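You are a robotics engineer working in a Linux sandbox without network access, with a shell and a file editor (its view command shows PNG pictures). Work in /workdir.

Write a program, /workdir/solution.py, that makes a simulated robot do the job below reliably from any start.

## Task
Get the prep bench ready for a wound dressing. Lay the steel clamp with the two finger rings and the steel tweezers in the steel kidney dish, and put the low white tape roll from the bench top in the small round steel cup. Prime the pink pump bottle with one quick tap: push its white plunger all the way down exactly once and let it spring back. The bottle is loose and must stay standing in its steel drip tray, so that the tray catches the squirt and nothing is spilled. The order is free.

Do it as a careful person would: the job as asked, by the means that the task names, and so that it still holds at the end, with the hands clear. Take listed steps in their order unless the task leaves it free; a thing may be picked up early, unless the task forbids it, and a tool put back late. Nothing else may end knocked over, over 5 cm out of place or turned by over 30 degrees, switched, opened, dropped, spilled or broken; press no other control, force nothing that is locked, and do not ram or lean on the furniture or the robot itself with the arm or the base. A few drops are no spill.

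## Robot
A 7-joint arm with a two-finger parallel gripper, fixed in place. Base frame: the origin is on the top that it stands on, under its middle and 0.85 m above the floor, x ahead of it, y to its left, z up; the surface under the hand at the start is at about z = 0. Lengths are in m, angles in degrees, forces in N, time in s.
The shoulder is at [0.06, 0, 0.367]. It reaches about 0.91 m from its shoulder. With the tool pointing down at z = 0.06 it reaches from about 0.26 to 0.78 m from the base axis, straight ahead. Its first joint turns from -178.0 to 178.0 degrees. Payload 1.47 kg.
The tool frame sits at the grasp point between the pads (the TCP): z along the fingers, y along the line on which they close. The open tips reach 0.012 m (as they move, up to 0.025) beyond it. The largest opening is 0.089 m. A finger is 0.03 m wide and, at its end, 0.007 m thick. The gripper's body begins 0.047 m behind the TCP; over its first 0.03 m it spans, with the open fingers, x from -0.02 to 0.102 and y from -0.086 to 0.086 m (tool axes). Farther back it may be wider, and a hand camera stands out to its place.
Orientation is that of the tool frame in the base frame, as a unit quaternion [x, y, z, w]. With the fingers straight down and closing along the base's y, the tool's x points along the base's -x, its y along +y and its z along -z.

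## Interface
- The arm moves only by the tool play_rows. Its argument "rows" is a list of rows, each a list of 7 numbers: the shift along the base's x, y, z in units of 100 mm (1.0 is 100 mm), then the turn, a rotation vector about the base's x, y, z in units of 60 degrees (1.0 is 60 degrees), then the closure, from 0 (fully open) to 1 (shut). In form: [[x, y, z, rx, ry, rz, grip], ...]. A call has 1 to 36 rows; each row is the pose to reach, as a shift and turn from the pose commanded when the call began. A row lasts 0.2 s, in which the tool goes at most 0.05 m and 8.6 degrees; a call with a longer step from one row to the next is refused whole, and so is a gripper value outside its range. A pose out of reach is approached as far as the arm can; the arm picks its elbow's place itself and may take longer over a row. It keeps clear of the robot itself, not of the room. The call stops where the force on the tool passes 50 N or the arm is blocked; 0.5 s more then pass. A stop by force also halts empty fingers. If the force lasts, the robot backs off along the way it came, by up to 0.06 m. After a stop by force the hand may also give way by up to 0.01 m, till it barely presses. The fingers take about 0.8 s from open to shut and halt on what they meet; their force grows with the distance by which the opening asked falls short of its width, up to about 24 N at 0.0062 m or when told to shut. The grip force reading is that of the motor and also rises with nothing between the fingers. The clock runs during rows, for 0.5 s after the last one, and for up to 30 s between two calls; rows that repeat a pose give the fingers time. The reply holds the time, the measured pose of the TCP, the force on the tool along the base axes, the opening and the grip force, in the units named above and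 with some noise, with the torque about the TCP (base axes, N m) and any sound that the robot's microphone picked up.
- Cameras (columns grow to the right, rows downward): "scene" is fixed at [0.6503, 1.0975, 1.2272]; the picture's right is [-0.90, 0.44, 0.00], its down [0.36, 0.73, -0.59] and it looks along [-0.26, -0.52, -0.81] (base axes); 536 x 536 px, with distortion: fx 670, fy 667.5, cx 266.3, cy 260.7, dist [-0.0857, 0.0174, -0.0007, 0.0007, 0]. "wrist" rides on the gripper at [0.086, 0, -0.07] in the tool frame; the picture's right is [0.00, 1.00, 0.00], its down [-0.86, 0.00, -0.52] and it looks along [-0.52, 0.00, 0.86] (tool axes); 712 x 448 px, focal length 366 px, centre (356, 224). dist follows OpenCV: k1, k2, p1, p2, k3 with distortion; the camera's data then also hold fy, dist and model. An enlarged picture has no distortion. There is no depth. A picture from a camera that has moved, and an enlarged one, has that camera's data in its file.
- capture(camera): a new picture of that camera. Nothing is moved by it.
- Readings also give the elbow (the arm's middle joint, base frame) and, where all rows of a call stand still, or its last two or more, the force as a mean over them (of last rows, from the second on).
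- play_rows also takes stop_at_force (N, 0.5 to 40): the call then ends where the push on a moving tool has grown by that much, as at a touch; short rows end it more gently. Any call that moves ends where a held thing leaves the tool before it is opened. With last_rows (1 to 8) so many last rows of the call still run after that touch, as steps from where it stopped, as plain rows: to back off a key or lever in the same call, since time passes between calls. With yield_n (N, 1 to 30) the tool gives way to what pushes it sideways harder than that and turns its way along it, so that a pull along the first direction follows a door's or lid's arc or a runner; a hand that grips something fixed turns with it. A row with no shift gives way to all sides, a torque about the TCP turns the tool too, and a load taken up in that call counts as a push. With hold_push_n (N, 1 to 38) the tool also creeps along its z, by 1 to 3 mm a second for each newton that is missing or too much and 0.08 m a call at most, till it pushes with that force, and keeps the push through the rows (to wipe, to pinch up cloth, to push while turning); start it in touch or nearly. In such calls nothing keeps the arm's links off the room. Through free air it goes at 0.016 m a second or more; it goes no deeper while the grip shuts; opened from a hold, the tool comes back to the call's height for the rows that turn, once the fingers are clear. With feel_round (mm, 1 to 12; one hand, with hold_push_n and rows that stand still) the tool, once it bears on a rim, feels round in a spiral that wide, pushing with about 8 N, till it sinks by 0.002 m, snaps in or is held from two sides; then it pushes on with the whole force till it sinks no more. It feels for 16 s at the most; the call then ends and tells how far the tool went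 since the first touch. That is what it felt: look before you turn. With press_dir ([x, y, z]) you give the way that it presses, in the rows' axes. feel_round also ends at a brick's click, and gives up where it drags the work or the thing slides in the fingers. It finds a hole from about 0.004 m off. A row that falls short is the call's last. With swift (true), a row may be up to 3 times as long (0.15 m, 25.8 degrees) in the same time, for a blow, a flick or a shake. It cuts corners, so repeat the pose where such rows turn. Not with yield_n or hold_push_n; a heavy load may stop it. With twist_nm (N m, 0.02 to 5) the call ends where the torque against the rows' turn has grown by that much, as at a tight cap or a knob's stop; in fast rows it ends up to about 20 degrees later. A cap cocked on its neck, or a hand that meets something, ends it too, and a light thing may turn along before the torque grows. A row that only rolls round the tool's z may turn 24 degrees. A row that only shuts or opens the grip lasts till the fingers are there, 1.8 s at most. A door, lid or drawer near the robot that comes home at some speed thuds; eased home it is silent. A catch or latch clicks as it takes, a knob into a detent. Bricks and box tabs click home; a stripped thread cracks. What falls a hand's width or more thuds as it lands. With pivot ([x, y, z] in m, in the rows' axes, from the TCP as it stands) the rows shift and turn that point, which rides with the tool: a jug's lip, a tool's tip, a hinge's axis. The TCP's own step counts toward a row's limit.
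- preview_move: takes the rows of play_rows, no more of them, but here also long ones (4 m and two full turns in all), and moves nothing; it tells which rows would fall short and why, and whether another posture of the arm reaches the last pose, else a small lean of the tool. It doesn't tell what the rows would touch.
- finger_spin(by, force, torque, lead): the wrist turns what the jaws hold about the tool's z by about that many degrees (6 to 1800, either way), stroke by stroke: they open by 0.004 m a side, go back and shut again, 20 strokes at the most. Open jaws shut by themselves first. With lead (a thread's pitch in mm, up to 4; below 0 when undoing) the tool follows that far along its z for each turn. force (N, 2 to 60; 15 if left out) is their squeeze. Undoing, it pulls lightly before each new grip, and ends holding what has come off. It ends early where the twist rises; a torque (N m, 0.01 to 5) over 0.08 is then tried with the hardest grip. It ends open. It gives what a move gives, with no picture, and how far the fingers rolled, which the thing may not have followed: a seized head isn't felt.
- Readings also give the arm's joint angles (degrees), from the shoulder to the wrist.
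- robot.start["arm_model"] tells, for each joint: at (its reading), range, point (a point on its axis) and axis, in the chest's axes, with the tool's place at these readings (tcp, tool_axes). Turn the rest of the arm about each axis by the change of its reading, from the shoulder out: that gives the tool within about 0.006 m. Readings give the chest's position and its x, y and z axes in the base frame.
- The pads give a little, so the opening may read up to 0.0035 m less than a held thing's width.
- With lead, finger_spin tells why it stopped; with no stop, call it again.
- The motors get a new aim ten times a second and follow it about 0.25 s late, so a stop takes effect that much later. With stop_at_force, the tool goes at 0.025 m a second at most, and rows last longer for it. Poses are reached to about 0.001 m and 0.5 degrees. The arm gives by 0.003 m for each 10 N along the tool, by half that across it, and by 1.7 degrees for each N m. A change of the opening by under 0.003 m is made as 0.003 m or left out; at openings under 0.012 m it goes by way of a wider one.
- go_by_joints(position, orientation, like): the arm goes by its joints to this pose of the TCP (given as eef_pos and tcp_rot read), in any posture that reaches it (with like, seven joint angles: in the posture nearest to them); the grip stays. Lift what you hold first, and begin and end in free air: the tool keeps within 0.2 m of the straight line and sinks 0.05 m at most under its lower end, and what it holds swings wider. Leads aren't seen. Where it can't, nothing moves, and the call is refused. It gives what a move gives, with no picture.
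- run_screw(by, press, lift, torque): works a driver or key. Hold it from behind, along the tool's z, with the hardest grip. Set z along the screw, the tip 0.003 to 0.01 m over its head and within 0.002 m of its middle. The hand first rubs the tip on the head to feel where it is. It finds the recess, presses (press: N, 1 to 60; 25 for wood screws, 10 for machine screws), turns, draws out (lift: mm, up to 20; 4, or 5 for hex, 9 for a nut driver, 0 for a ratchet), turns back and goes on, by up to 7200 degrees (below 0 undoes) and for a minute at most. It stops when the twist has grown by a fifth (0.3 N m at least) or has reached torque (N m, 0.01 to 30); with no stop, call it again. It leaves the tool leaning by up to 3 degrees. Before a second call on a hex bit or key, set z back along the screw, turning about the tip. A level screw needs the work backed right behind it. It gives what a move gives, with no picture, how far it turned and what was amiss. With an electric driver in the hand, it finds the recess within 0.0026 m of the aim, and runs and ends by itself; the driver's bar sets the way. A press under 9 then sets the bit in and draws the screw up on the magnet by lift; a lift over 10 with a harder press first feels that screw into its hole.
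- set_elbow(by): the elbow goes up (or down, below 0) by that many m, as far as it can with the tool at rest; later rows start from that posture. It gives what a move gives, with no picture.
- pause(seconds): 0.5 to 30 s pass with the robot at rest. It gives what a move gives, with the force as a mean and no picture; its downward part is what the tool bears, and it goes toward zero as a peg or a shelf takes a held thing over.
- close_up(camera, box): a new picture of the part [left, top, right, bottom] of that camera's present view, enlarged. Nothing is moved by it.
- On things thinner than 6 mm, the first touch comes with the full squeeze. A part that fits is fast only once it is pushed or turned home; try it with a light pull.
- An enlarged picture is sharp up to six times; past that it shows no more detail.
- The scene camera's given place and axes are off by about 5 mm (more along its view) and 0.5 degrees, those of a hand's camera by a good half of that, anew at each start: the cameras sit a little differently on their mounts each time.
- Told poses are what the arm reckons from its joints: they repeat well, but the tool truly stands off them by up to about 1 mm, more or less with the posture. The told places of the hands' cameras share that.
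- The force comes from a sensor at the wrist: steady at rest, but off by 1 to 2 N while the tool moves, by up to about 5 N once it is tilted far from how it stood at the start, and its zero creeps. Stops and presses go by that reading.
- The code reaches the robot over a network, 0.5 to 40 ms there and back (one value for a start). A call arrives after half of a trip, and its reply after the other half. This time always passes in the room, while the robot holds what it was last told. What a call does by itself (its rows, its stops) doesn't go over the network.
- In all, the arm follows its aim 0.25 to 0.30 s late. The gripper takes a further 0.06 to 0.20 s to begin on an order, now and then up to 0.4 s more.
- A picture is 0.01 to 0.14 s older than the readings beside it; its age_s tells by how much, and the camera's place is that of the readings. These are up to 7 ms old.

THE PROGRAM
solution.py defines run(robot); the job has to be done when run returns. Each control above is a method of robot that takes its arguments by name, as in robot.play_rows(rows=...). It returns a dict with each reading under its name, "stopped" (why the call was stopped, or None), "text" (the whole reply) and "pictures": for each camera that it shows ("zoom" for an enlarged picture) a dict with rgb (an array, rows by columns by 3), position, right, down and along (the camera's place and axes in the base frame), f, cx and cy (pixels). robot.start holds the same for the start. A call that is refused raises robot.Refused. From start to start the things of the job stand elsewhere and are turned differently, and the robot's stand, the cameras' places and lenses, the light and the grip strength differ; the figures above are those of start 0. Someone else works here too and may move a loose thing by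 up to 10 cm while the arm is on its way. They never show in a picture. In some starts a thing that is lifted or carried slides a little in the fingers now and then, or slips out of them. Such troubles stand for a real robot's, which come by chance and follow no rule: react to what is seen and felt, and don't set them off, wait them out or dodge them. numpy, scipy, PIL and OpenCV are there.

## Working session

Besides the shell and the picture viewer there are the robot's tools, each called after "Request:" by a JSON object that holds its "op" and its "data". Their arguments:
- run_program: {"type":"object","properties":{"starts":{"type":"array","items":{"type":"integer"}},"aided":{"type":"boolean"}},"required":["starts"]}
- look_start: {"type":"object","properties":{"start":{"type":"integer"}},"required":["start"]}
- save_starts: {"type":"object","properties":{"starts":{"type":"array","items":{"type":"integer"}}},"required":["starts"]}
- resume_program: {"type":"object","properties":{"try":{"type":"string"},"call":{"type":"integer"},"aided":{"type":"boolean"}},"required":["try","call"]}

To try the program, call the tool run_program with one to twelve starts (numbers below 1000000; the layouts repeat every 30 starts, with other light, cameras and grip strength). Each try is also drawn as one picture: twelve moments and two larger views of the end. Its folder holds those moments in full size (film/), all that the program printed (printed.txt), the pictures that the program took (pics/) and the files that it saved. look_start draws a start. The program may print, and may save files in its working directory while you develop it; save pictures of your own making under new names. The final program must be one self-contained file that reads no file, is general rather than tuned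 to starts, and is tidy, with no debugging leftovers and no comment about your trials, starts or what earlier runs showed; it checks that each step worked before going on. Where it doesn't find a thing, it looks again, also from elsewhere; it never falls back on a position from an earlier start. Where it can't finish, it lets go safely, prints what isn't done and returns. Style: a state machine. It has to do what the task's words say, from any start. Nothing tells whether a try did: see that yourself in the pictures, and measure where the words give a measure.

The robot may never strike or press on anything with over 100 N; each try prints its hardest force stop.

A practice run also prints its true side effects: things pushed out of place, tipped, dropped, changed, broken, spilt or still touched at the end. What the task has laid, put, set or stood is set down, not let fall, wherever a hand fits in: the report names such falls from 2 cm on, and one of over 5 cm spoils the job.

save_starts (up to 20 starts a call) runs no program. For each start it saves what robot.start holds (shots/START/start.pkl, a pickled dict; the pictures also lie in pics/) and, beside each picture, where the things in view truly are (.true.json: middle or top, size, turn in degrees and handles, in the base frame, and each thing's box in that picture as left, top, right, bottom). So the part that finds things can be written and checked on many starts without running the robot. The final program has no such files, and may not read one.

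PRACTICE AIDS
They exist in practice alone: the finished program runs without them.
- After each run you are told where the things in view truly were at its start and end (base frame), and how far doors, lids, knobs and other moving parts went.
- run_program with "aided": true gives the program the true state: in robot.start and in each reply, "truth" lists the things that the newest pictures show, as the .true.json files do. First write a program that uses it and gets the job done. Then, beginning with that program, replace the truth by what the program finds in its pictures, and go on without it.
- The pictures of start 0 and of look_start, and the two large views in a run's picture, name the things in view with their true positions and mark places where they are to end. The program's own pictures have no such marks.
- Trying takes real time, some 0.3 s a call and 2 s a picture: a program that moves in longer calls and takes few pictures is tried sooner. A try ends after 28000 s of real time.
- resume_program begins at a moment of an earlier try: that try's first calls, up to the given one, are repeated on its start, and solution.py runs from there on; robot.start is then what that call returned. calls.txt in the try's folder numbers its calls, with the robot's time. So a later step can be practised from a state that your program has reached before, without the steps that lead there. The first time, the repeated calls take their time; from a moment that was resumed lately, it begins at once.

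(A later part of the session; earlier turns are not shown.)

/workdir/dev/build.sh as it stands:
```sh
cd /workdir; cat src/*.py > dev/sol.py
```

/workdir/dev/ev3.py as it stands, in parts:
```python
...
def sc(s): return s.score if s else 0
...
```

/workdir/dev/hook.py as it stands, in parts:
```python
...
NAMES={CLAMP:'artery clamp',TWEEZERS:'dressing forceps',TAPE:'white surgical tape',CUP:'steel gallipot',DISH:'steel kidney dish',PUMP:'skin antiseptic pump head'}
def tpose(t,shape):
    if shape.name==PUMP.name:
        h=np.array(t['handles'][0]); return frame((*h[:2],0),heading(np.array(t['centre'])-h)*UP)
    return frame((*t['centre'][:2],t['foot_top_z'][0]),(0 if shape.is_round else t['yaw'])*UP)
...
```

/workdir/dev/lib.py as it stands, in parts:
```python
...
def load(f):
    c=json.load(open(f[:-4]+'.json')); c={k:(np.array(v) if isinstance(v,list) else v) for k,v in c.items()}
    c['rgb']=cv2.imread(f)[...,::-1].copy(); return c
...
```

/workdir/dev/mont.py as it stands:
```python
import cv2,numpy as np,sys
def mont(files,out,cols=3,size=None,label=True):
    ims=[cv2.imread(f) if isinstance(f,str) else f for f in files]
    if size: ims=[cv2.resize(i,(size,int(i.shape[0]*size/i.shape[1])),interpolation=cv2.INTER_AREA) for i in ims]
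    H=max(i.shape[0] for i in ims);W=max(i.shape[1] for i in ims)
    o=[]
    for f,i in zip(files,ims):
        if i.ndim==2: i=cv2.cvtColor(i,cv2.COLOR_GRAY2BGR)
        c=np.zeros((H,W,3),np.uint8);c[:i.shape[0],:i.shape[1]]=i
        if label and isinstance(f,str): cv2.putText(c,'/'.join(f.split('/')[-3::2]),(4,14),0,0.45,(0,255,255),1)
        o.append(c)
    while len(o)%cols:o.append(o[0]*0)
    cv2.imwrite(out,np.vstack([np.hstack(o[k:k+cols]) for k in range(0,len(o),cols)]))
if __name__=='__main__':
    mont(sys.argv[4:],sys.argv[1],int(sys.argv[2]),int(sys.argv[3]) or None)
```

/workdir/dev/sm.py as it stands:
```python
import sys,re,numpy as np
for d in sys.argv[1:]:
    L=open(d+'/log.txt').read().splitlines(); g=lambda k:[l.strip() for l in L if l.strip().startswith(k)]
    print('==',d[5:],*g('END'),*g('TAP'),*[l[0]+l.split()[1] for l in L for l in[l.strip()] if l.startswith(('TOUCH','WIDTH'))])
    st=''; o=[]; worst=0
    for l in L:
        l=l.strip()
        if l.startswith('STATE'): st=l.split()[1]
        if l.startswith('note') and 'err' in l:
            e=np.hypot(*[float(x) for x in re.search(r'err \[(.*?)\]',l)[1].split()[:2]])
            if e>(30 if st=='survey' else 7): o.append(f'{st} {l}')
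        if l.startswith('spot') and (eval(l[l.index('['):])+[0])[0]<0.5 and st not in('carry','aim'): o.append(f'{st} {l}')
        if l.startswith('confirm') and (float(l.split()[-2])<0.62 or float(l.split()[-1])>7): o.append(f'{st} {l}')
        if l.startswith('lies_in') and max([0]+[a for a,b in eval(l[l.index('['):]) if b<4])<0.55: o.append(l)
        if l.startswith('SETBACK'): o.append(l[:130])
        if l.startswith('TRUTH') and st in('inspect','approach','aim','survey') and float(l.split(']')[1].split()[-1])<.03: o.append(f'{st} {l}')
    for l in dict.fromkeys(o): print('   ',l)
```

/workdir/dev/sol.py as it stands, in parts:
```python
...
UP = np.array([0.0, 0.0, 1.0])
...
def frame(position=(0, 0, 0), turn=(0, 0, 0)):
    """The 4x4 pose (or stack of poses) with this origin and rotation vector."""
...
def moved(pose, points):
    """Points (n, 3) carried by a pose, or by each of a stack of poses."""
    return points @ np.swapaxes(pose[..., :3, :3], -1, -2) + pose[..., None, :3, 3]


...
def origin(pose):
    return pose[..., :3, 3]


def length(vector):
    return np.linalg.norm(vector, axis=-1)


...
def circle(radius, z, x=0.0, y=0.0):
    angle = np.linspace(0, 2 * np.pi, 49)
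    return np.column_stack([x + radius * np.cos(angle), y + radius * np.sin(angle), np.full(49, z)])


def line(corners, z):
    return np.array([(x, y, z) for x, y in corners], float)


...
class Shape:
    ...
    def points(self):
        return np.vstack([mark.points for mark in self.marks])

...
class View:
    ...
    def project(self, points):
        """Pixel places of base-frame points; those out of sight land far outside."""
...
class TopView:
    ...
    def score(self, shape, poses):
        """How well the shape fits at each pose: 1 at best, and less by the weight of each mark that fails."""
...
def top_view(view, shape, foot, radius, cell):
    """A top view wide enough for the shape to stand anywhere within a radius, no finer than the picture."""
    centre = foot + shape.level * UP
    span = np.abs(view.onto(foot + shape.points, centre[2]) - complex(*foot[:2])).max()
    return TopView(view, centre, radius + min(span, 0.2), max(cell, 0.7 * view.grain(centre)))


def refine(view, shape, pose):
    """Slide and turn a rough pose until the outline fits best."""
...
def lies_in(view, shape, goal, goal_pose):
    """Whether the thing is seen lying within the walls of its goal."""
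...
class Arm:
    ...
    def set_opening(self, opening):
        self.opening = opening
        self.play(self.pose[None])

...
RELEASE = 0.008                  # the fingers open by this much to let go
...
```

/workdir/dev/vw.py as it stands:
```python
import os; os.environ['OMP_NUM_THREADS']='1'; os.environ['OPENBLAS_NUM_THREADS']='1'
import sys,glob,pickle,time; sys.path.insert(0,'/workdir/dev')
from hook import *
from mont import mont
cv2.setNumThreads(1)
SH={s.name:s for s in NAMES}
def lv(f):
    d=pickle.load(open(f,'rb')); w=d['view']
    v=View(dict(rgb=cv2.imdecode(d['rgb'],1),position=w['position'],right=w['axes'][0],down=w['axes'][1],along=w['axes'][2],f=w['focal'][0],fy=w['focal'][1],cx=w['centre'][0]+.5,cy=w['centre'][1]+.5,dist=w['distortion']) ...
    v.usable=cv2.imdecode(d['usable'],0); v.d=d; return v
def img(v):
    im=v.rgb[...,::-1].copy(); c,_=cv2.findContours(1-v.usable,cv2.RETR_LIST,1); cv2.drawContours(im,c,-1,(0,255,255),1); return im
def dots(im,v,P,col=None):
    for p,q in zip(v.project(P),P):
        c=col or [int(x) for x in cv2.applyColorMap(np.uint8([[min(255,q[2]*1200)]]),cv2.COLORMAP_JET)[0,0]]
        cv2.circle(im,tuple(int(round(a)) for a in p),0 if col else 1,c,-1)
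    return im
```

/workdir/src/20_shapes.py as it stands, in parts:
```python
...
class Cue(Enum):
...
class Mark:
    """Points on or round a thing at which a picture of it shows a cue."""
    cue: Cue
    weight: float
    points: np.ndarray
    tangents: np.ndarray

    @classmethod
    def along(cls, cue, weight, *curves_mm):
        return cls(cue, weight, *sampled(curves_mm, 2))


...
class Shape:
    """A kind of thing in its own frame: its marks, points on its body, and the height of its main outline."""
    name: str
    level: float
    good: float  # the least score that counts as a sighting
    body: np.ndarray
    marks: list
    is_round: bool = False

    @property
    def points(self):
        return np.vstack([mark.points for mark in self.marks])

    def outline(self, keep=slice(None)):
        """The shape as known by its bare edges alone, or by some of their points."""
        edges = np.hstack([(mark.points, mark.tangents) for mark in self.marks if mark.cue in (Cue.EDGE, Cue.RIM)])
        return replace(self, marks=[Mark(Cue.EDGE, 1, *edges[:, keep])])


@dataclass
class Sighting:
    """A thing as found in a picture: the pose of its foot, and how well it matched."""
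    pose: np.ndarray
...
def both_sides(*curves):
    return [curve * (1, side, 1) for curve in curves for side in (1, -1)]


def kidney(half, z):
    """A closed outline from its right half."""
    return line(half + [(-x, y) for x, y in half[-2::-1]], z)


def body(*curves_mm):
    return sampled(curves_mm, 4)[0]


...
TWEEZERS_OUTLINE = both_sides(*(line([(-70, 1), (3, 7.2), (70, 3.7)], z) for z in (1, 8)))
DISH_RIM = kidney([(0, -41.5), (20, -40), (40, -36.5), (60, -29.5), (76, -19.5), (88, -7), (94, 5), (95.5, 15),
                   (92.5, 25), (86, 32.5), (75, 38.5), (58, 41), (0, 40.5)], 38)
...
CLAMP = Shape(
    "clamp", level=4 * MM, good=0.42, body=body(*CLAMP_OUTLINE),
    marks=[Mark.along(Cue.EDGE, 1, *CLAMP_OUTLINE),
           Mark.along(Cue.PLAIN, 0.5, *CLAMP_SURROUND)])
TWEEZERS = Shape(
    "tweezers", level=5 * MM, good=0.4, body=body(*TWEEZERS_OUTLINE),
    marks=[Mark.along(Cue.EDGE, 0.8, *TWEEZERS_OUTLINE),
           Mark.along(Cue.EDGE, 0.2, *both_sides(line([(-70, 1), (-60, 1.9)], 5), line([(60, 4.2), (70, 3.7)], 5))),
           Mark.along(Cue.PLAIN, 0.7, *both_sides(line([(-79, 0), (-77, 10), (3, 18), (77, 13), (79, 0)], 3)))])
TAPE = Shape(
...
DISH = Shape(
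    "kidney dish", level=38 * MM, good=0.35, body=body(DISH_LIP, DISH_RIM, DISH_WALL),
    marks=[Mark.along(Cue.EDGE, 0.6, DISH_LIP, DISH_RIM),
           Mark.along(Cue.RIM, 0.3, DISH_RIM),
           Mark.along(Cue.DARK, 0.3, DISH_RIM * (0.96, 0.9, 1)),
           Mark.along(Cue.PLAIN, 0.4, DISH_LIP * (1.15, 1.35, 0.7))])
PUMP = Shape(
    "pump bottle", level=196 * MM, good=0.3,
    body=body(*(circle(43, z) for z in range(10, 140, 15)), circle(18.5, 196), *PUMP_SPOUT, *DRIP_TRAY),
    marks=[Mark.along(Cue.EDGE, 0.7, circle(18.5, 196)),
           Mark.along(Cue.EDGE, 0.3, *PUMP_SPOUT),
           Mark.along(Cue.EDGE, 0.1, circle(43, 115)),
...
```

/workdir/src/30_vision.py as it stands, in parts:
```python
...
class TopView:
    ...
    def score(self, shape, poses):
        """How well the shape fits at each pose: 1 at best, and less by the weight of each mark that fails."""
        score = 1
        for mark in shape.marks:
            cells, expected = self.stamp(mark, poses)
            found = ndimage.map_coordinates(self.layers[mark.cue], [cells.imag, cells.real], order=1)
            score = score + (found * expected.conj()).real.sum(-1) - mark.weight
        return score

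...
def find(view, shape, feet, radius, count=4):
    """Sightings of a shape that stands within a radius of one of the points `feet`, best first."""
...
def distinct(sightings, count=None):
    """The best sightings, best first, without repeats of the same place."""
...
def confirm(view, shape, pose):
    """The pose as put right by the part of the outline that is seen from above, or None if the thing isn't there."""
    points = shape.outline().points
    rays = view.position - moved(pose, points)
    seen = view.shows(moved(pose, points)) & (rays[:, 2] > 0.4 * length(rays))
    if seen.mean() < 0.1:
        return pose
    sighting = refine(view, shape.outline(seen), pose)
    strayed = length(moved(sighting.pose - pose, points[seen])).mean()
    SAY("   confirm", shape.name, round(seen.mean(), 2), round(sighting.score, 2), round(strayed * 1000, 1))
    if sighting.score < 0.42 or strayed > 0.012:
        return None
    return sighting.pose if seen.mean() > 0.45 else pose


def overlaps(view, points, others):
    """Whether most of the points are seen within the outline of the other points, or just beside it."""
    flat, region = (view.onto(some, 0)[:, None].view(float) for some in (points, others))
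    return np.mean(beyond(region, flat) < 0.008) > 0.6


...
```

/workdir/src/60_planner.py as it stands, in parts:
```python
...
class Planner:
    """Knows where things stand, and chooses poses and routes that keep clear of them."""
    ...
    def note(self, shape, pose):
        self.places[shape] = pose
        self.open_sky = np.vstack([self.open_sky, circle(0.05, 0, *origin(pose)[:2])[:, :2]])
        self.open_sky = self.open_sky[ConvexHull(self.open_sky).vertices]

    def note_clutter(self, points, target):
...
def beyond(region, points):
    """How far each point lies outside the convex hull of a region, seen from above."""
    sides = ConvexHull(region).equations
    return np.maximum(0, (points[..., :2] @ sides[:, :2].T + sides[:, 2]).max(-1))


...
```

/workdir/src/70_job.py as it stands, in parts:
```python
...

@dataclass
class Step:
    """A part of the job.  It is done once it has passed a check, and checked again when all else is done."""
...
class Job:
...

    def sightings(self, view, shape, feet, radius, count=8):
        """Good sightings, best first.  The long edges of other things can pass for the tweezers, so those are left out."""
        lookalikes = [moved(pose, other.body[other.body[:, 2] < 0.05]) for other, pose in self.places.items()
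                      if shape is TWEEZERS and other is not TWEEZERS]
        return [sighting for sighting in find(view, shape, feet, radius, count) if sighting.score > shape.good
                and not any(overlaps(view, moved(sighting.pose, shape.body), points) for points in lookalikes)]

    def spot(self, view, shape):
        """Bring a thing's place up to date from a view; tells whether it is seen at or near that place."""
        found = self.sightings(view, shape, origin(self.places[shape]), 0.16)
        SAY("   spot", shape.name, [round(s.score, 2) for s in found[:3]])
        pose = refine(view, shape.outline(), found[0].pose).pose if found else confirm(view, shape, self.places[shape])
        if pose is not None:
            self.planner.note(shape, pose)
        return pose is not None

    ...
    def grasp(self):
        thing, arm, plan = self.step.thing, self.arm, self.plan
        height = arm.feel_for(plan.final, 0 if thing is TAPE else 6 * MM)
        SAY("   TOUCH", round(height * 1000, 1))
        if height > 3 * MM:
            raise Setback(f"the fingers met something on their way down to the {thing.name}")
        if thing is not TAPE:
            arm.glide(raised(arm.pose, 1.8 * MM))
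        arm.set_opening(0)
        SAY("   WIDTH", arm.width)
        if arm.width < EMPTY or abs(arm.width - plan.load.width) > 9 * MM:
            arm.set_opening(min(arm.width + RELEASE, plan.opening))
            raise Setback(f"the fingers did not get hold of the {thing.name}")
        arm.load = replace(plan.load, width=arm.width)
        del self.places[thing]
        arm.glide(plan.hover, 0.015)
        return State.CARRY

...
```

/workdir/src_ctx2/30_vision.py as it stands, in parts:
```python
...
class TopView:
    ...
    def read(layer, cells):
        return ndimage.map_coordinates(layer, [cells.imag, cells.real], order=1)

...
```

```bash
cd /workdir; python3 dev/sm.py $(ls -d runs/* | tail -10) | cut -c1-260
```

```text
== 022_start30 END 391.0 cpu 188 TAP [ 1.1  0.9 -9.4] 12.9  the arm was blocked TAP 20.5 T-0.7 W0.0228 T6.8 T-inf W0.0452 T-inf T-0.0 W0.0 T0.2 W0.0 T-0.2 W0.0
    survey note tweezers [0.708 0.353 0.   ] -138 err [507.2 205.3   0. ] 30 view 2
    inspect note tweezers [0.653 0.435 0.   ] -134 err [452.1 287.2   0. ] 34 view 6
    approach spot tweezers []
    approach confirm tweezers 1.0 0.71 25.3
    SETBACK approach tweezers the tweezers has been moved
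    inspect spot tweezers []
    inspect confirm tweezers 1.0 0.73 19.8
    SETBACK inspect tweezers the tweezers is not where it was thought to be
    survey note tweezers [0.676 0.322 0.   ] 50 err [475.3 173.8   0. ] -142 view 15
    inspect note tweezers [0.659 0.441 0.   ] 45 err [457.5 293.1   0. ] -147 view 45
    approach confirm tweezers 1.0 0.76 7.1
    approach note tweezers [0.665 0.443 0.   ] 44 err [464.3 295.2   0. ] -148 view 48
    SETBACK grasp tweezers the fingers did not get hold of the tweezers
    inspect confirm tweezers 1.0 0.66 9.4
    inspect note tweezers [0.659 0.437 0.   ] 40 err [457.9 288.8   0. ] -152 view 52
    approach confirm tweezers 1.0 0.76 20.6
    inspect note tweezers [0.657 0.436 0.   ] 44 err [455.7 288.3   0. ] -148 view 59
    approach confirm tweezers 1.0 0.54 13.8
    inspect note tweezers [0.656 0.436 0.   ] 44 err [455.3 287.6   0. ] -148 view 66
    approach note tweezers [0.659 0.438 0.   ] 45 err [457.7 289.9   0. ] -147 view 69
    inspect note tweezers [0.657 0.437 0.   ] 41 err [456.4 288.5   0. ] -151 view 73
    approach confirm tweezers 0.81 0.78 17.4
    inspect note tweezers [0.656 0.436 0.   ] 44 err [455.4 288.1   0. ] -148 view 80
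    approach spot tweezers [(0.45)]
    approach note tweezers [0.659 0.443 0.   ] 46 err [458.2 295.1   0. ] -146 view 83
== 022_start35 END 211.7 cpu 138 TAP [ 0.7  0.6 -7. ] 12.8  the arm was blocked TAP 20.2 T0.1 W0.0139 T-0.1 T-0.3 W0.0228 T9.4 T-inf W0.0444 T-inf
== 022_start36 END 234.9 cpu 163 TAP [ 0.8  1.1 -7.6] 14.4  the arm was blocked TAP 20.5 T-0.0 W0.0147 T1.4 T0.2 W0.0225 T9.4 T-inf W0.0437 T-inf
    inspect note tweezers [0.139 0.285 0.   ] -113 err [-9.4  2.6  0. ] -178 view 6
== 022_start38 END 216.2 cpu 146 TAP [ 2.   1.4 -6.7] 11.2  the arm was blocked TAP 20.4 T-0.1 W0.0147 T2.4 T-0.7 W0.0228 T9.1 T-inf W0.0437 T-inf
== 022_start40 END 214.2 cpu 126 TAP [ 0.5  0.9 -7.7] 10.7  the arm was blocked TAP 18.3 T-0.2 W0.015 T-0.0 T-0.2 W0.0228 T9.0 T-inf W0.0445 T-inf
    inspect note tweezers [0.395 0.378 0.   ] -132 err [8.4 8.7 0. ] 3 view 6
== 022_start41 END 213.1 cpu 140 TAP [-1.  -1.  -4.2] 7.4  the force on the to TAP 18.0 T-1.1 W0.0148 T-0.1 T0.2 W0.0205 T8.8 T-inf W0.0439 T-inf
== 022_start43 END 233.1 cpu 161 TAP [  1.2   0.  -11. ] 12.8  the arm was blocked TAP 20.3 T0.0 W0.0112 T0.6 T0.5 W0.0215 T10.7 T-inf W0.0447 T-inf
    lies_in tweezers [((0.48), 0)]
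    aim confirm pump bottle 0.26 0.79 8.8
    lies_in tweezers [((0.53), 0), ((0.51), 0)]
== 022_start44 END 235.0 cpu 155 TAP [ 1.   1.3 -5.8] 13.1  the arm was blocked TAP 19.4 T0.2 W0.0148 T1.0 T0.4 W0.0216 T9.2 T-inf W0.0 T-inf W0.0447 T-0.2
    SETBACK grasp white tape roll the fingers did not get hold of the white tape roll
    inspect TRUTH white surgical tape [0.317, 0.404, 0.013] -> [0.272, 0.352, 0.013] 3.0 0
== 022_start47 END 221.1 cpu 155 TAP [ 2.   2.8 -2.9] 13.6  the arm was blocked TAP 20.1 T0.4 W0.0148 T1.4 T0.3 W0.0215 T12.3 T-inf W0.0437 T-inf
    survey note steel cup [-0.033  0.418  0.   ] 0 err [-29.4 -12.7   0. ] 0 view 2
    survey note clamp [0.168 0.197 0.   ] 33 err [-25.  -16.9   0. ] 0 view 2
    survey note tweezers [0.07  0.253 0.   ] -117 err [-26.7 -16.2   0. ] -1 view 2
    carry confirm kidney dish 0.58 0.87 8.8
== 022_start76 END 264.8 cpu 135 TAP [ 0.6  1.2 -6.9] 14.5  the arm was blocked TAP 19.5 T0.2 W0.0148 T2.4 T5.9 T0.1 W0.0211 T8.2 T-inf W0.0448 T-inf
    inspect TRUTH artery clamp [0.112, 0.151, 0.003] -> [0.18, 0.157, 0.003] 113.0 0
    set_down confirm kidney dish 0.19 0.61 3.9
```

```bash
cd /workdir; grep "survey tw\|spot tw\|STATE search" runs/022_start30/log.txt | grep -v "STATE survey" | tr -d '()' | tr '\n' ';'; cat > /tmp/a.py <<'E'
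import sys; sys.path.insert(0,'/workdir/dev')
from vw import *
ims=[]
for k in ['002_survey','045_inspect','083_approach']:
    v=lv(f'runs/022_start30/views/{k}.pkl'); im=img(v)
    F=frame((0.657,0.438,0),45*UP); T=tpose(v.d['truth'][NAMES[TWEEZERS]],TWEEZERS)
    dots(im,v,moved(F,TWEEZERS.points),(0,0,255))
    if 'survey' in k:
        c=v.project(origin(T)).astype(int); ims.append(cv2.resize(im[max(0,c[1]-110):c[1]+110,max(0,c[0]-175):c[0]+175],(712,448))); im=cv2.resize(im,(448,448),interpolation=cv2.INTER_AREA)
    ims.append(im)
mont(ims,'dev/a.png',2)
E
python3 /tmp/a.py
```

```text
   survey tweezers [[0.52, 0.5, 0.5], [0.71, 0.7, 0.65]];   spot tweezers [0.58, 0.58, 0.57];   spot tweezers [];   spot tweezers [];STATE search tweezers;   survey tweezers [[], [0.72, 0.71, 0.66]];   spot tweezers [0.57, 0.57, 0.57];   spot tweezers [];   spot tweezers [];   spot tweezers [];   spot tweezers [];   spot tweezers [];   spot tweezers [];   spot tweezers [];   spot tweezers [];   spot tweezers [];   spot tweezers [];   spot tweezers [0.45];
```

View /workdir/dev/a.png

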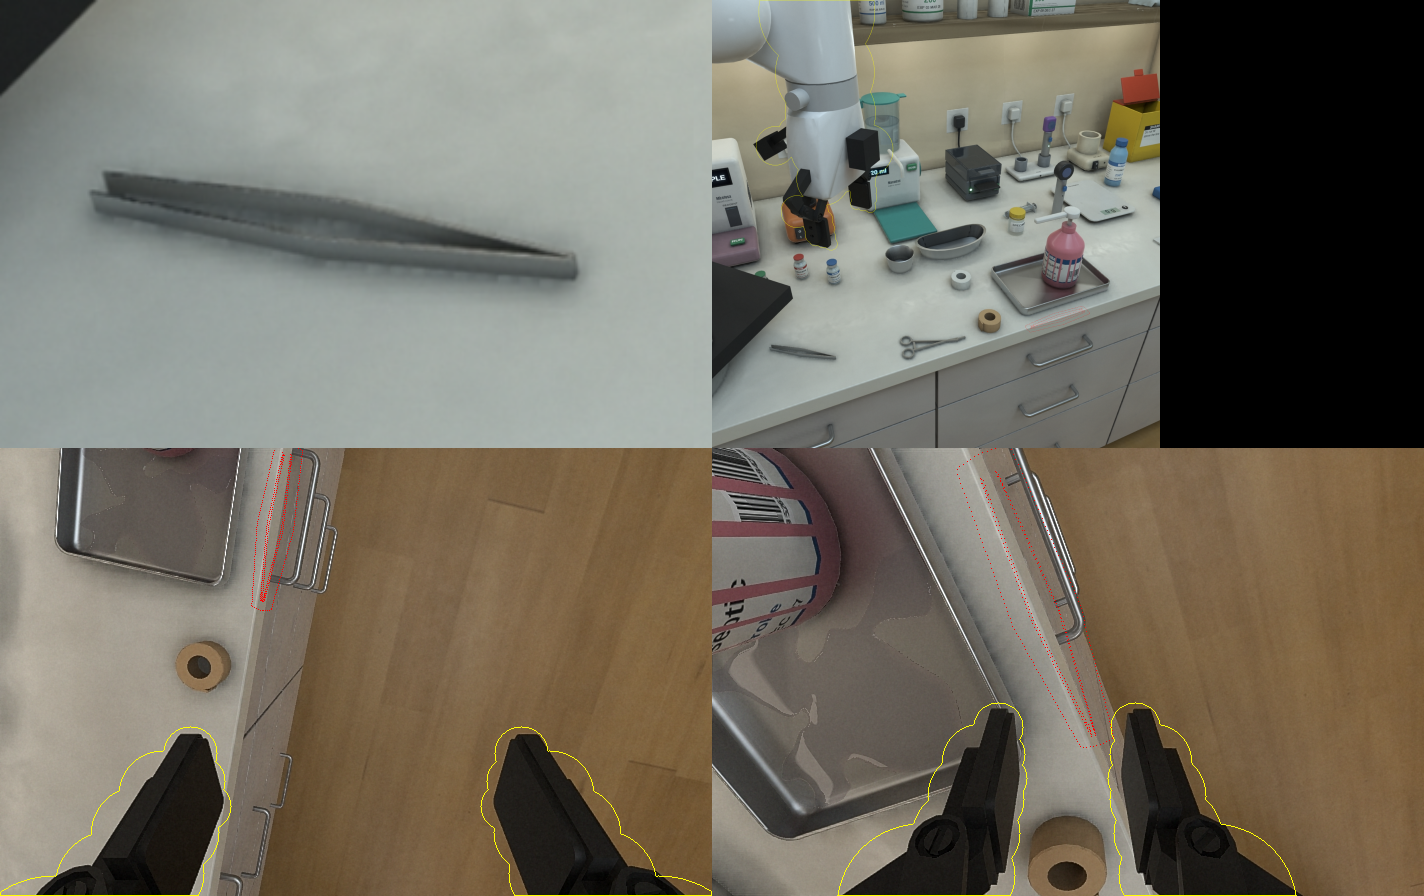

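```bash
cd /workdir; cat dev/ev3.py; ls runs/*/views/*survey*.pkl | wc -l; ls runs/*/views/*.pkl | wc -l; df -h . | tail -1
```

```text
"""evaluate on saved views: python3 dev/ev3.py near|far sweep|cached [shape filters] -> dev/res_<mode>.pkl ; cached re-refines stored candidates"""
from vw import *
import collections
TILES=np.array([(x,y,0.) for x in np.arange(-0.0,1.0,0.3) for y in np.arange(-0.9,1.0,0.3)])
def one(a):
    f,only,cache=a; v=lv(f); d=v.d; out=[]; far=d['state'] in('survey','search')
    for sh in NAMES:
        t=d['truth'].get(NAMES[sh])
        if not t or (only and not any(o in sh.name for o in only)): continue
        T=tpose(t,sh); vis=v.shows(moved(T,sh.marks[0].points)).mean(); foot=origin(T)*(1,1,0)
        D=d['truth'].get(NAMES[DISH])
        if sh in(CLAMP,TWEEZERS) and D and length((origin(T)-D['centre'])[:2])<0.05: continue
        if not far and (vis<0.95 or length(v.project(foot+sh.level*UP)-v.size/2)>200 or T[2,3]>0.03): continue
        t0=time.time()
        if cache is not None:
            if (f,sh.name) not in cache: continue
            S=sol.distinct([sol.refine(v,sh,p) for p in cache[f,sh.name]])
        elif far: S=sol.find(v,sh,TILES,0.22,16)
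        else: S=sol.find(v,sh,foot+(0.02,0.01,0),0.2,10)
        if sh is TWEEZERS: S=[s for s in S if not any(sol.overlaps(v,moved(s.pose,sh.body),moved(tpose(d['truth'][NAMES[o]],o),o.body[o.body[:,2]<0.05])) for o in(CLAMP,DISH,PUMP))]
        e=[length((origin(s.pose)-origin(T))[:2]) for s in S]
        ok=[x<(0.04 if far else 0.012) and (sh.is_round or abs(wrapped((2 if sh is TWEEZERS else 1)*(heading(s.pose[:3,0])-heading(T[:3,0]))))<20) for s,x in zip(S,e)]
        tr=[s for s,o in zip(S,ok) if o]; fa=[s for s,o,x in zip(S,ok,e) if not o and (x>0.05 or s.score>=S[0].score)]
        out.append(dict(f=f,shape=sh.name,cat=('scene' if v.size[0]==v.size[1] else 'wide') if far else 'look',vis=vis,T=T,true=tr[0] if tr else None,false=fa[0] if fa else None,dt=time.time()-t0,cand=[s.pose for s in tr[:1]+fa[:3]]+([] if tr else [frame((0,0,-T[2,3]))@T])))
    return out
def sc(s): return s.score if s else 0
if __name__=='__main__':
    from multiprocessing import Pool
    mode=sys.argv[1]; F=[]; cf=f'dev/cache_{mode}.pkl'; cache=pickle.load(open(cf,'rb')) if os.path.exists(cf) else {}
    for r in sorted(glob.glob(os.environ.get('R','runs/0*'))):
        A=sorted(glob.glob(r+'/views/*.pkl')); I=[f for f in A if 'inspect' in f]
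        F+=[f for f in A if 'survey' in f or 'search' in f] if mode=='far' else [f for f in A if 'finish' in f or 'review' in f]+I[::3]
    with Pool(2) as p: R=sum(p.map(one,[(f,sys.argv[3:],{k:c for k,c in cache.items() if k[0]==f} if sys.argv[2]=='cached' else None) for f in F],1),[])
    if sys.argv[2]!='cached': cache.update({(r['f'],r['shape']):r['cand'] for r in R}); pickle.dump(cache,open(cf,'wb'))
    pickle.dump(R,open(f'dev/res_{mode}.pkl','wb')); G=collections.defaultdict(list)
    for r in R: G[r['shape'],r['cat']].append(r)
    for k in sorted(G):
        g=G[k]; tr=sorted(sc(r['true']) for r in g if r['vis']>0.95); fa=sorted((sc(r['false']) for r in g),reverse=True)
        e=[length((origin(r['true'].pose)-origin(r['T']))[:2])*1000 for r in g if r['true'] and r['vis']>.95] or [0]
        print(f"{k[0][:9]:9s} {k[1]:5s} n={len(tr):2d} true",*[f'{x:.2f}' for x in tr[:4]],f'med {np.median(tr or [0]):.2f} | false',*[f'{x:.2f}' for x in fa[:3]],f"| err {np.median(e):.1f} {max(e):.1f} {np.mean([r['dt'] for r in g]):.1f}s")
94
1937
/dev/vda        252G  3.7G   78G   5% /
```

```bash
cd /workdir; python3 - <<'E'
p='src/20_shapes.py'; s=open(p).read()
s=s.replace('''    """Points on or round a thing at which a picture of it shows a cue."""''','''    """Points on or round a thing at which a picture of it shows a cue, or with a weight below zero, does not."""''')
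s=s.replace('''        edges = np.hstack([(mark.points, mark.tangents) for mark in self.marks if mark.cue in (Cue.EDGE, Cue.RIM)])
''','''        edges = np.hstack([(mark.points, mark.tangents) for mark in self.marks
                           if mark.cue in (Cue.EDGE, Cue.RIM) and mark.weight > 0])
''')
s=s.replace('''DISH_RIM = kidney(''','''PAST_TWEEZERS = both_sides(*(line([(78 * end, 1), (110 * end, 7.2)], z) for end in (1, -1) for z in (1, 8)))
DISH_RIM = kidney(''')
s=s.replace('''           Mark.along(Cue.PLAIN, 0.7, *both_sides(line([(-79''','''           Mark.along(Cue.EDGE, -0.6, *PAST_TWEEZERS),
           Mark.along(Cue.PLAIN, 0.7, *both_sides(line([(-79''')
open(p,'w').write(s)
p='src/30_vision.py'; s=open(p).read()
s=s.replace("score = score + (found * expected.conj()).real.sum(-1) - mark.weight","score = score + np.minimum(0, (found * expected.conj()).real.sum(-1) - max(0, mark.weight))")
open(p,'w').write(s)
E
sh dev/build.sh; sed -i "s/for o in(CLAMP,DISH,PUMP))/for o in(CLAMP,DISH,PUMP) if NAMES[o] in d['truth'])/" dev/ev3.py; time python3 dev/ev3.py near sweep tweez; (time python3 dev/ev3.py far sweep tweez) > /tmp/far.txt 2>&1 &
```

```text
tweezers  look  n=47 true 0.48 0.54 0.55 0.56 med 0.72 | false 0.34 0.34 0.34 | err 3.4 10.8 1.2s
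real	0m31.204s
user	0m57.281s
sys	0m2.972s
```

```bash
cd /workdir; for i in $(seq 57); do grep -q real /tmp/far.txt && break; sleep 10; done; cat /tmp/far.txt; cat dev/ev4.py
```

```text
tweezers  scene n=43 true 0.49 0.53 0.57 0.57 med 0.73 | false 0.64 0.64 0.63 | err 9.0 30.9 10.4s
tweezers  wide  n=29 true 0.63 0.73 0.73 0.73 med 0.86 | false 0.80 0.79 0.52 | err 3.8 8.6 9.1s

real	7m6.594s
user	13m13.848s
sys	0m29.842s
"""worst cases: python3 dev/ev4.py mode n [shape or cat filters]"""
from ev3 import *
def crop(r,x,col,sz=150):
    v=lv(r['f']); sh=SH[r['shape']]; px=v.project(moved(x.pose,sh.outline().points)); c=px.mean(0); rr=max(22,np.abs(px-c).max()*1.5)
    k=sz/2/rr; M=np.array([[k,0,sz/2-k*c[0]],[0,k,sz/2-k*c[1]]]); im=cv2.warpAffine(cv2.GaussianBlur(img(v),(0,0),max(.3,.4/k)),M,(sz,sz))
    for p in px[::5]: cv2.circle(im,tuple(int(a) for a in np.round((p-c)*k+sz/2)),0,col,-1)
    p=r['f'].split('/'); cv2.putText(im,f"{p[1][9:]}/{p[3][1:7]} {x.score:.2f}",(2,12),0,0.4,col,1)
    top=sol.top_view(v,sh,origin(x.pose),0.015,0.0007); part=sh
    cv2.putText(im,' '.join(f'{100*(1+(top.score(replace(sh,marks=[m]),x.pose[None])[0]-1)/m.weight):.0f}' for m in part.marks),(2,sz-4),0,0.4,(0,255,255),1); return im
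R=pickle.load(open(f'dev/res_{sys.argv[1]}.pkl','rb')); n=int(sys.argv[2]); o=[]
for name in SH:
    g=[r for r in R if r['shape']==name and all(any(b in r['shape']+r['cat'] for b in a.split(',')) if a[0]!='!' else a[1:] not in r['cat'] for a in sys.argv[3:])]
    if not g: continue
    o+=[crop(r,r['true'] or Sighting(r['T'],0),(0,255,0)) for r in sorted((r for r in g if sys.argv[1]!='far' or r['vis']>.95),key=lambda r:sc(r['true']))[:n]]
    o+=[crop(r,r['false'] or Sighting(r['T'],0),(0,0,255)) for r in sorted(g,key=lambda r:-sc(r['false']))[:n]]
mont(o,'dev/a.png',2*n)
```

```bash
cd /workdir; sed -i "s#mont(o,'dev/a.png',2\*n)#mont(o,'dev/a.png',n if n>5 else 2*n)#" dev/ev4.py; python3 dev/ev4.py far 9 tweez; python3 - <<'E'
import sys; sys.path.insert(0,'dev')
from ev3 import *
R=pickle.load(open('dev/res_far.pkl','rb'))
for r in R:
    if r['vis']>.95 and sc(r['true'])-sc(r['false'])<0.15 or '022_start30' in r['f']: print(r['f'][5:],r['cat'],round(r['vis'],2),round(sc(r['true']),2),round(sc(r['false']),2),origin(r['false'].pose).round(2) if r['false'] else '')
E
```

```text
010_start0/views/001_survey.pkl scene 1.0 0.49 0.36 [0.05 0.63 0.  ]
010_start2/views/001_survey.pkl scene 1.0 0.67 0.56 [ 0.82 -0.16  0.  ]
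010_start3/views/001_survey.pkl scene 1.0 0.78 0.63 [ 0.32 -0.02  0.  ]
010_start6/views/001_survey.pkl scene 1.0 0.7 0.6 [0.33 0.01 0.  ]
013_start12/views/001_survey.pkl scene 1.0 0.59 0.47 [-0.2   0.59  0.  ]
013_start16/views/001_survey.pkl scene 1.0 0.64 0.55 [0.43 0.   0.  ]
014_start14/views/002_survey.pkl scene 1.0 0.53 0.46 [0.44 0.57 0.  ]
015_start16/views/002_survey.pkl scene 1.0 0.63 0.55 [0.43 0.   0.  ]
015_start42/views/001_survey.pkl wide 1.0 0.94 0.79 [0.52 0.34 0.  ]
015_start42/views/002_survey.pkl scene 1.0 0.57 0.44 [0.62 0.15 0.  ]
016_start16/views/002_survey.pkl scene 1.0 0.63 0.55 [0.43 0.   0.  ]
016_start42/views/001_survey.pkl wide 1.0 0.94 0.8 [0.53 0.34 0.  ]
016_start42/views/002_survey.pkl scene 1.0 0.57 0.44 [0.62 0.15 0.  ]
017_start12/views/002_survey.pkl scene 1.0 0.58 0.52 [-0.2   0.59  0.  ]
022_start30/views/001_survey.pkl wide 0.0 0 0.33 [0.96 0.74 0.  ]
022_start30/views/002_survey.pkl scene 1.0 0.65 0.63 [0.69 0.33 0.  ]
022_start30/views/014_survey.pkl wide 0.0 0 0.16 [0.41 0.58 0.  ]
022_start30/views/015_survey.pkl scene 1.0 0.66 0.64 [0.69 0.33 0.  ]
022_start40/views/002_survey.pkl scene 1.0 0.63 0.48 [0.56 0.32 0.  ]
022_start43/views/002_survey.pkl scene 1.0 0.72 0.64 [ 0.68 -0.21  0.  ]
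022_start76/views/002_survey.pkl scene 1.0 0.63 0.54 [0.67 0.42 0.  ]
```

View /workdir/dev/a.png

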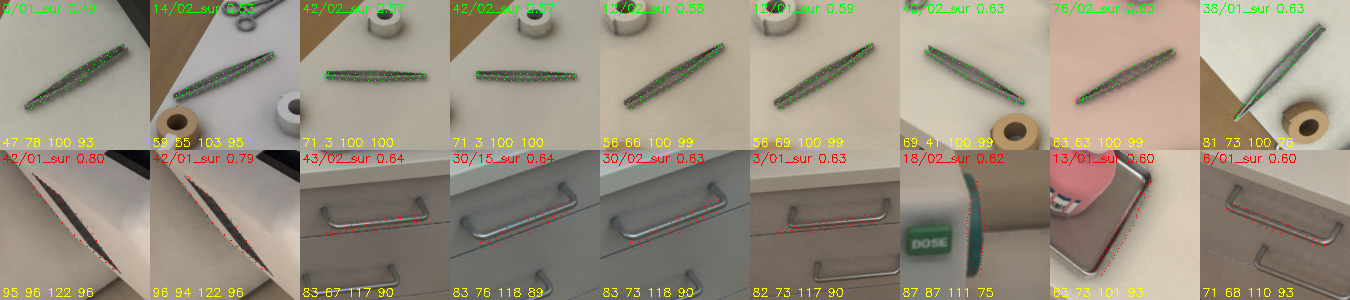

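```bash
cd /workdir; python3 - <<'E'
p='src/20_shapes.py'; s=open(p).read()
a=s.index('    def outline(self'); b=s.index('@dataclass\nclass Sighting')
s=s[:a]+'''    @property
    def edges(self):
        """The points and tangents of all edges."""
        return np.hstack([(mark.points, mark.tangents) for mark in self.marks
                          if mark.cue in (Cue.EDGE, Cue.RIM) and mark.weight > 0])

    def outline(self, keep=slice(None)):
        """The shape as known without its colours, by all or some of the points on its edges."""
        absent = [mark for mark in self.marks if mark.weight < 0]
        return replace(self, marks=[Mark(Cue.EDGE, 1, *self.edges[:, keep]), *absent])


'''+s[b:]
open(p,'w').write(s)
p='src/30_vision.py'; s=open(p).read()
s=s.replace("    points = shape.outline().points\n","    points, _ = shape.edges\n")
open(p,'w').write(s)
p='src/60_planner.py'; s=open(p).read()
s=s.replace('''        self.places[shape] = pose
        self.open_sky = np.vstack([self.open_sky, circle(0.05, 0, *origin(pose)[:2])[:, :2]])
        self.open_sky = self.open_sky[ConvexHull(self.open_sky).vertices]
''','''        """Keep a thing's place.  No shelf is taken to hang over the things that can't be mistaken, or between them."""
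        self.places[shape] = pose
        if shape is not TWEEZERS:
            self.open_sky = np.vstack([self.open_sky, circle(0.05, 0, *origin(pose)[:2])[:, :2]])
            self.open_sky = self.open_sky[ConvexHull(self.open_sky).vertices]
''')
open(p,'w').write(s)
p='src/70_job.py'; s=open(p).read()
a=s.index('    def sightings(self'); b=s.index('    def spot(self')
s=s[:a]+'''    def sightings(self, view, shape, feet, radius, count=8):
        """Good sightings, best first."""
        found = [sighting for sighting in find(view, shape, feet, radius, count) if sighting.score > shape.good]
        if shape is not TWEEZERS:
            return found
        # Other long edges can pass for the tweezers: leave out those on known things, and doubt those far from them.
        others = [moved(pose, other.body[other.body[:, 2] < 0.05])
                  for other, pose in self.places.items() if other is not shape]
        return distinct(replace(s, score=s.score / (1 + 4 * beyond(self.planner.open_sky, origin(s.pose))))
                        for s in found if not any(overlaps(view, moved(s.pose, shape.body), other) for other in others))

'''+s[b:]
s=s.replace('''            arm.set_opening(min(arm.width + RELEASE, plan.opening))
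''','''            arm.set_opening(min(arm.width + RELEASE, plan.opening))
            self.refuted[thing].append(self.places.pop(thing) if self.refuted[thing] else self.places[thing])
''')
open(p,'w').write(s)
E
sh dev/build.sh; cat > /tmp/a.py <<'E'
import sys; sys.path.insert(0,'/workdir/dev')
from vw import *
import json
F=frame((0.657,0.438,0),45*UP)
sol.SAY=lambda *a:print(*a[2:],end=' | ')
for k in [6,45,52,59,66,69,73,80,83]:
    v=lv(glob.glob(f'runs/022_start30/views/{k:03d}*.pkl')[0])
    print(k,[round(float(s.score),2) for s in sol.find(v,sol.TWEEZERS,origin(F),.16,8)[:2]],sol.confirm(v,sol.TWEEZERS,F) is not None)
o=[]
for st in range(20):
    T={}
    for f in glob.glob(f'/workdir/shots/{st}/pics/*.true.json'):
        d=json.load(open(f)); d=d['things'] if isinstance(d,dict) else d
        for t in d: T[t['name']]=t
    P=sol.Planner(pickle.load(open(f'shots/{st}/start.pkl','rb')))
    for s,n in NAMES.items():
        if n in T: P.note(s,tpose(T[n],s))
    o.append(round(float(beyond(P.open_sky,origin(P.places[TWEEZERS])))*100) if TWEEZERS in P.places else None)
print(o)
E
python3 /tmp/a.py; cat dev/ev6.py | head -30; python3 dev/ev6.py 2>&1 | tail -12 | cut -c1-400
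```

```text
1.0 0.45 12.2 | 6 [0.56, 0.49] False
1.0 0.49 4.2 | 45 [0.64, 0.48] True
1.0 0.61 1.9 | 52 [0.59, 0.53] True
1.0 0.62 11.8 | 59 [0.58, 0.57] True
1.0 0.62 8.7 | 66 [0.57, 0.54] True
1.0 0.55 2.0 | 69 [0.44, 0.34] True
1.0 0.61 10.4 | 73 [0.57, 0.54] True
1.0 0.6 10.0 | 80 [0.57, 0.55] True
1.0 0.41 3.2 | 83 [0.45, 0.43] False
[0, 0, 0, 0, 0, 0, 0, 0, 0, 0, 0, 0, 0, 0, 0, 0, 0, 0, 0, 0]
"""lies_in on looks"""
from vw import *
def one(f):
    v=lv(f); d=v.d; out=[]
    for sh,g in((TWEEZERS,DISH),(CLAMP,DISH),(TAPE,CUP)):
        G=tpose(d['truth'][NAMES[g]],g); G[2,3]=0; T=tpose(d['truth'][NAMES[sh]],sh)
        if length(v.project(origin(G))-v.size/2)>90 or d['load']: continue
        G=sol.refine(v,g,G).pose; S=sol.lies_in(v,sh,g,G); pos=length((origin(T)-origin(G))[:2])<0.04
        both=sh is TWEEZERS and length((np.array(d['truth'][NAMES[CLAMP]]['centre'])-origin(G))[:2])<0.04
        b=S[0] if S else None
        out.append(dict(f=f,shape=sh.name,cat='under' if both else 'top',pos=pos,T=T,true=b if pos else Sighting(T,9),false=None if pos else b))
    return out
if __name__=='__main__':
    from multiprocessing import Pool
    F=[]
    for r in sorted(glob.glob(os.environ.get('R','runs/0*'))):
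        A=sorted(glob.glob(r+'/views/*.pkl')); F+=[f for f in A if 'inspect' in f][::3]+[f for f in A if 'finish' in f or ('check' in f and r>'runs/014')]
    with Pool(2) as p: R=sum(p.map(one,F,1),[])
    pickle.dump(R,open('dev/res_in.pkl','wb')); sc=lambda s:round(float(s.score),2) if s else 0
    for k in sorted({(r['shape'],r['cat']) for r in R}):
        g=[r for r in R if (r['shape'],r['cat'])==k]; print(k,'pos',sorted(sc(r['true']) for r in g if r['pos'])[:12],'neg',sorted(sc(r['false']) for r in g if not r['pos'])[::-1][:6])
The above exception was the direct cause of the following exception:

Traceback (most recent call last):
  File "/workdir/dev/ev6.py", line 18, in <module>
    with Pool(2) as p: R=sum(p.map(one,F,1),[])
                             ~~~~~^^^^^^^^^
TypeError: 'bool' object is not subscriptable
```

```bash
cd /workdir; cat > /tmp/a.py <<'E'
import sys; sys.path.insert(0,'/workdir/dev')
from vw import *
F=frame((0.657,0.438,0),45*UP); o=[]; sh=sol.TWEEZERS
for k in [6,45,52,59,69,83]:
    v=lv(glob.glob(f'runs/022_start30/views/{k:03d}*.pkl')[0]); im=img(v)
    for i,(s,c) in enumerate(zip(sol.find(v,sh,origin(F),.16,8)[:2],[(0,0,255),(255,0,0)])):
        dots(im,v,moved(s.pose,sh.points[::2]),c); top=sol.top_view(v,sh,origin(s.pose),0.015,0.0007)
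        cv2.putText(im,f'{s.score:.2f}: '+' '.join(f'{top.score(replace(sh,marks=[m]),s.pose[None])[0]-1:.2f}' for m in sh.marks),(2,420+20*i),0,0.6,c,2)
    o.append(im[:,:500])
mont(o,'dev/a.png',3)
E
python3 /tmp/a.py
```

```text
(no output)
```

View /workdir/dev/a.png

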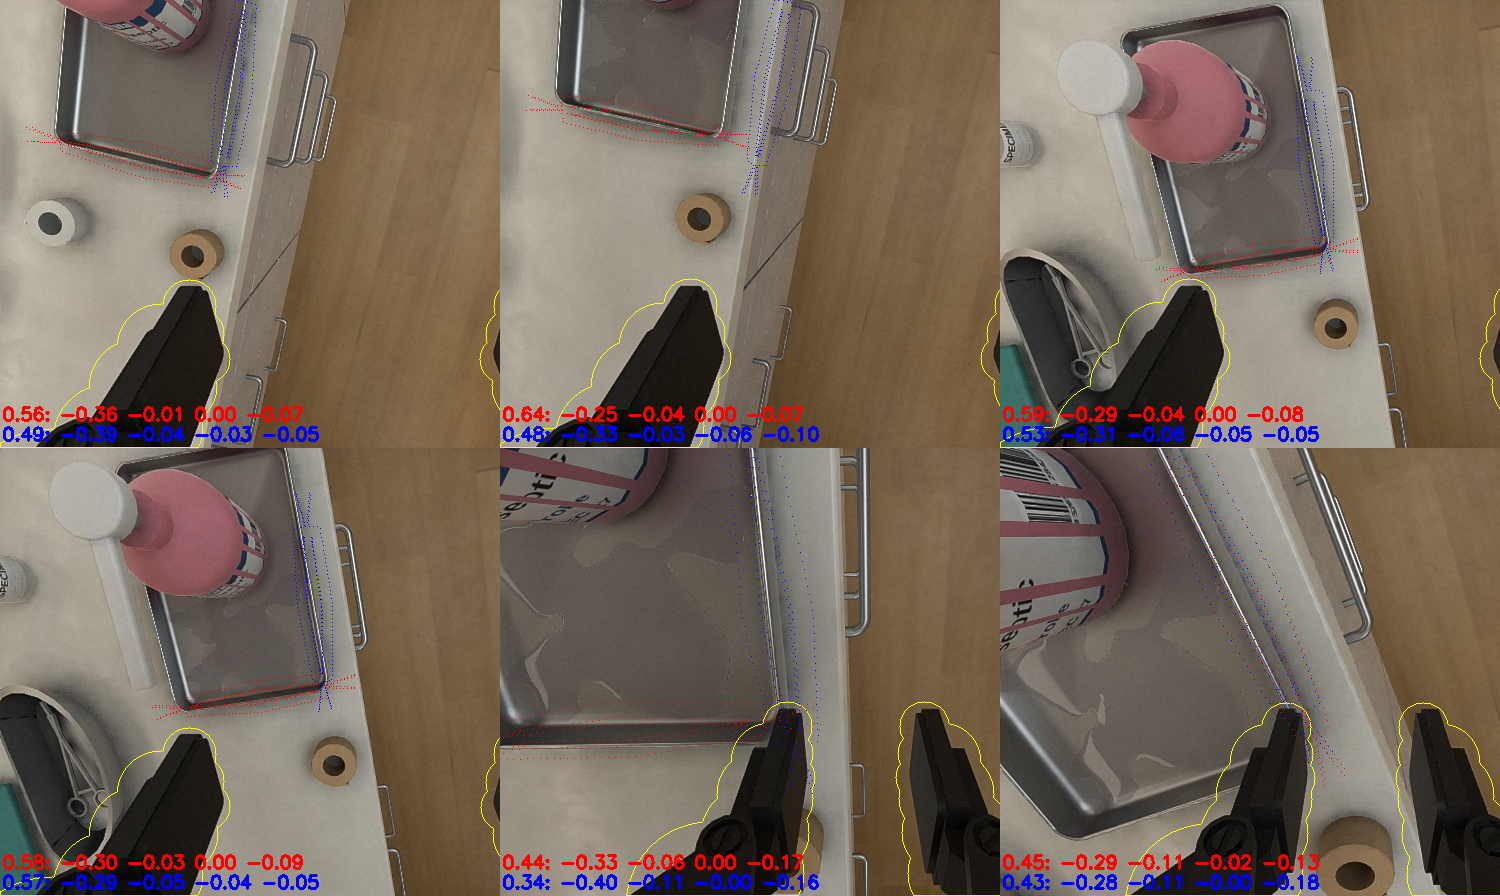

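```bash
cd /workdir; python3 - <<'E'
p='src/20_shapes.py'; s=open(p).read()
s=s.replace("line([(78 * end, 1), (110 * end, 7.2)], z) for end in (1, -1) for z in (1, 8)","line([(80 * end, y), (98 * end, y)], 4) for end in (1, -1) for y in (1, 3, 5, 7, 9)")
s=s.replace("Cue.EDGE, -0.6,","Cue.EDGE, -1.5,")
open(p,'w').write(s)
E
sh dev/build.sh; cat > /tmp/a.py <<'E'
import sys; sys.path.insert(0,'/workdir/dev')
from vw import *
F=frame((0.657,0.438,0),45*UP); sh=sol.TWEEZERS
sol.SAY=lambda *a:print(*a[2:],end=' | ')
for k in [6,45,52,59,66,69,73,80,83]:
    v=lv(glob.glob(f'runs/022_start30/views/{k:03d}*.pkl')[0]); o=moved(tpose(v.d['truth'][NAMES[PUMP]],PUMP),PUMP.body[PUMP.body[:,2]<.05])
    print(k,[round(float(s.score),2) for s in sol.find(v,sh,origin(F),.16,8) if not sol.overlaps(v,moved(s.pose,sh.body),o)][:2],sol.confirm(v,sh,F) is not None)
E
python3 /tmp/a.py; python3 dev/ev3.py near sweep tweez; python3 dev/ev3.py far cached tweez
cat > dev/ev7.py <<'E'
"""tweezers: lies_in at check views; spot/confirm at approach views"""
from vw import *
def one(f):
    v=lv(f); d=v.d; L=[]; sol.SAY=lambda *a:L.append(a); sh=TWEEZERS
    if d['thing']!='tweezers' or 'start30' in f: return None
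    T=tpose(d['truth'][NAMES[sh]],sh)
    if d['state']=='check':
        G=tpose(d['truth'][NAMES[DISH]],DISH); G[2,3]=0; G=sol.refine(v,DISH,G).pose; sol.lies_in(v,sh,DISH,G)
        both=length((np.array(d['truth'][NAMES[CLAMP]]['centre'])-origin(G))[:2])<0.04
        return 'under' if both else 'top',max([0]+[float(a) for a,b in L[-1][2] if b<4])
    T[2,3]=0; S=sol.find(v,sh,origin(T),.16,8); p=sol.refine(v,sh.outline(),S[0].pose).pose if S else T; sol.confirm(v,sh,T)
    return 'hover',(round(float(S[0].score),2) if S else 0,float(L[-1][3]) if L else -1,round(float(length(origin(p-T)))*1000))
if __name__=='__main__':
    from multiprocessing import Pool
    F=[f for f in sorted(glob.glob('runs/0*/views/*_check.pkl')+glob.glob('runs/0*/views/*_approach.pkl')) if f>'runs/014']
    with Pool(2) as p: R=[r for r in p.map(one,F,1) if r]
    for k in('top','under','hover'): print(k,sorted(b for a,b in R if a==k)[:14])
    print('max err',sorted(b[2] for a,b in R if a=='hover')[-5:])
E
python3 dev/ev7.py
```

```text
1.0 0.43 6.7 | 6 [-0.02] True
1.0 0.4 4.4 | 45 [0.06] False
1.0 0.55 9.4 | 52 [] True
1.0 0.55 9.4 | 59 [] True
1.0 0.53 7.2 | 66 [] True
1.0 0.51 2.5 | 69 [] True
1.0 0.55 9.4 | 73 [] True
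1.0 0.53 7.8 | 80 [] True
1.0 0.57 12.9 | 83 [] False
tweezers  look  n=47 true 0.00 0.49 0.55 0.56 med 0.70 | false 0.53 0.34 0.34 | err 3.3 11.9 1.4s
tweezers  scene n=43 true 0.47 0.49 0.57 0.57 med 0.73 | false 0.60 0.59 0.59 | err 9.1 31.3 0.5s
tweezers  wide  n=29 true 0.63 0.73 0.73 0.73 med 0.83 | false 0.55 0.55 0.53 | err 3.9 8.7 0.4s
top [0.3, 0.48, 0.48, 0.55, 0.63, 0.68, 0.74, 0.74, 0.75, 0.76, 0.77, 0.78, 0.79, 0.79]
under [0.53, 0.57, 0.62, 0.62, 0.65, 0.67, 0.68, 0.68, 0.68, 0.68, 0.69, 0.69, 0.69, 0.7]
hover [(0.63, 0.68, 7), (0.63, 0.87, 12), (0.69, 0.91, 4), (0.71, 0.72, 3), (0.71, 0.74, 5), (0.71, 0.75, 3), (0.75, 0.8, 2), (0.78, 0.82, 2), (0.78, 0.95, 2), (0.8, 0.97, 4), (0.83, 0.87, 3), (0.84, 0.85, 6), (0.85, 0.86, 3), (0.88, 0.88, 3)]
max err [4, 5, 6, 7, 12]
```

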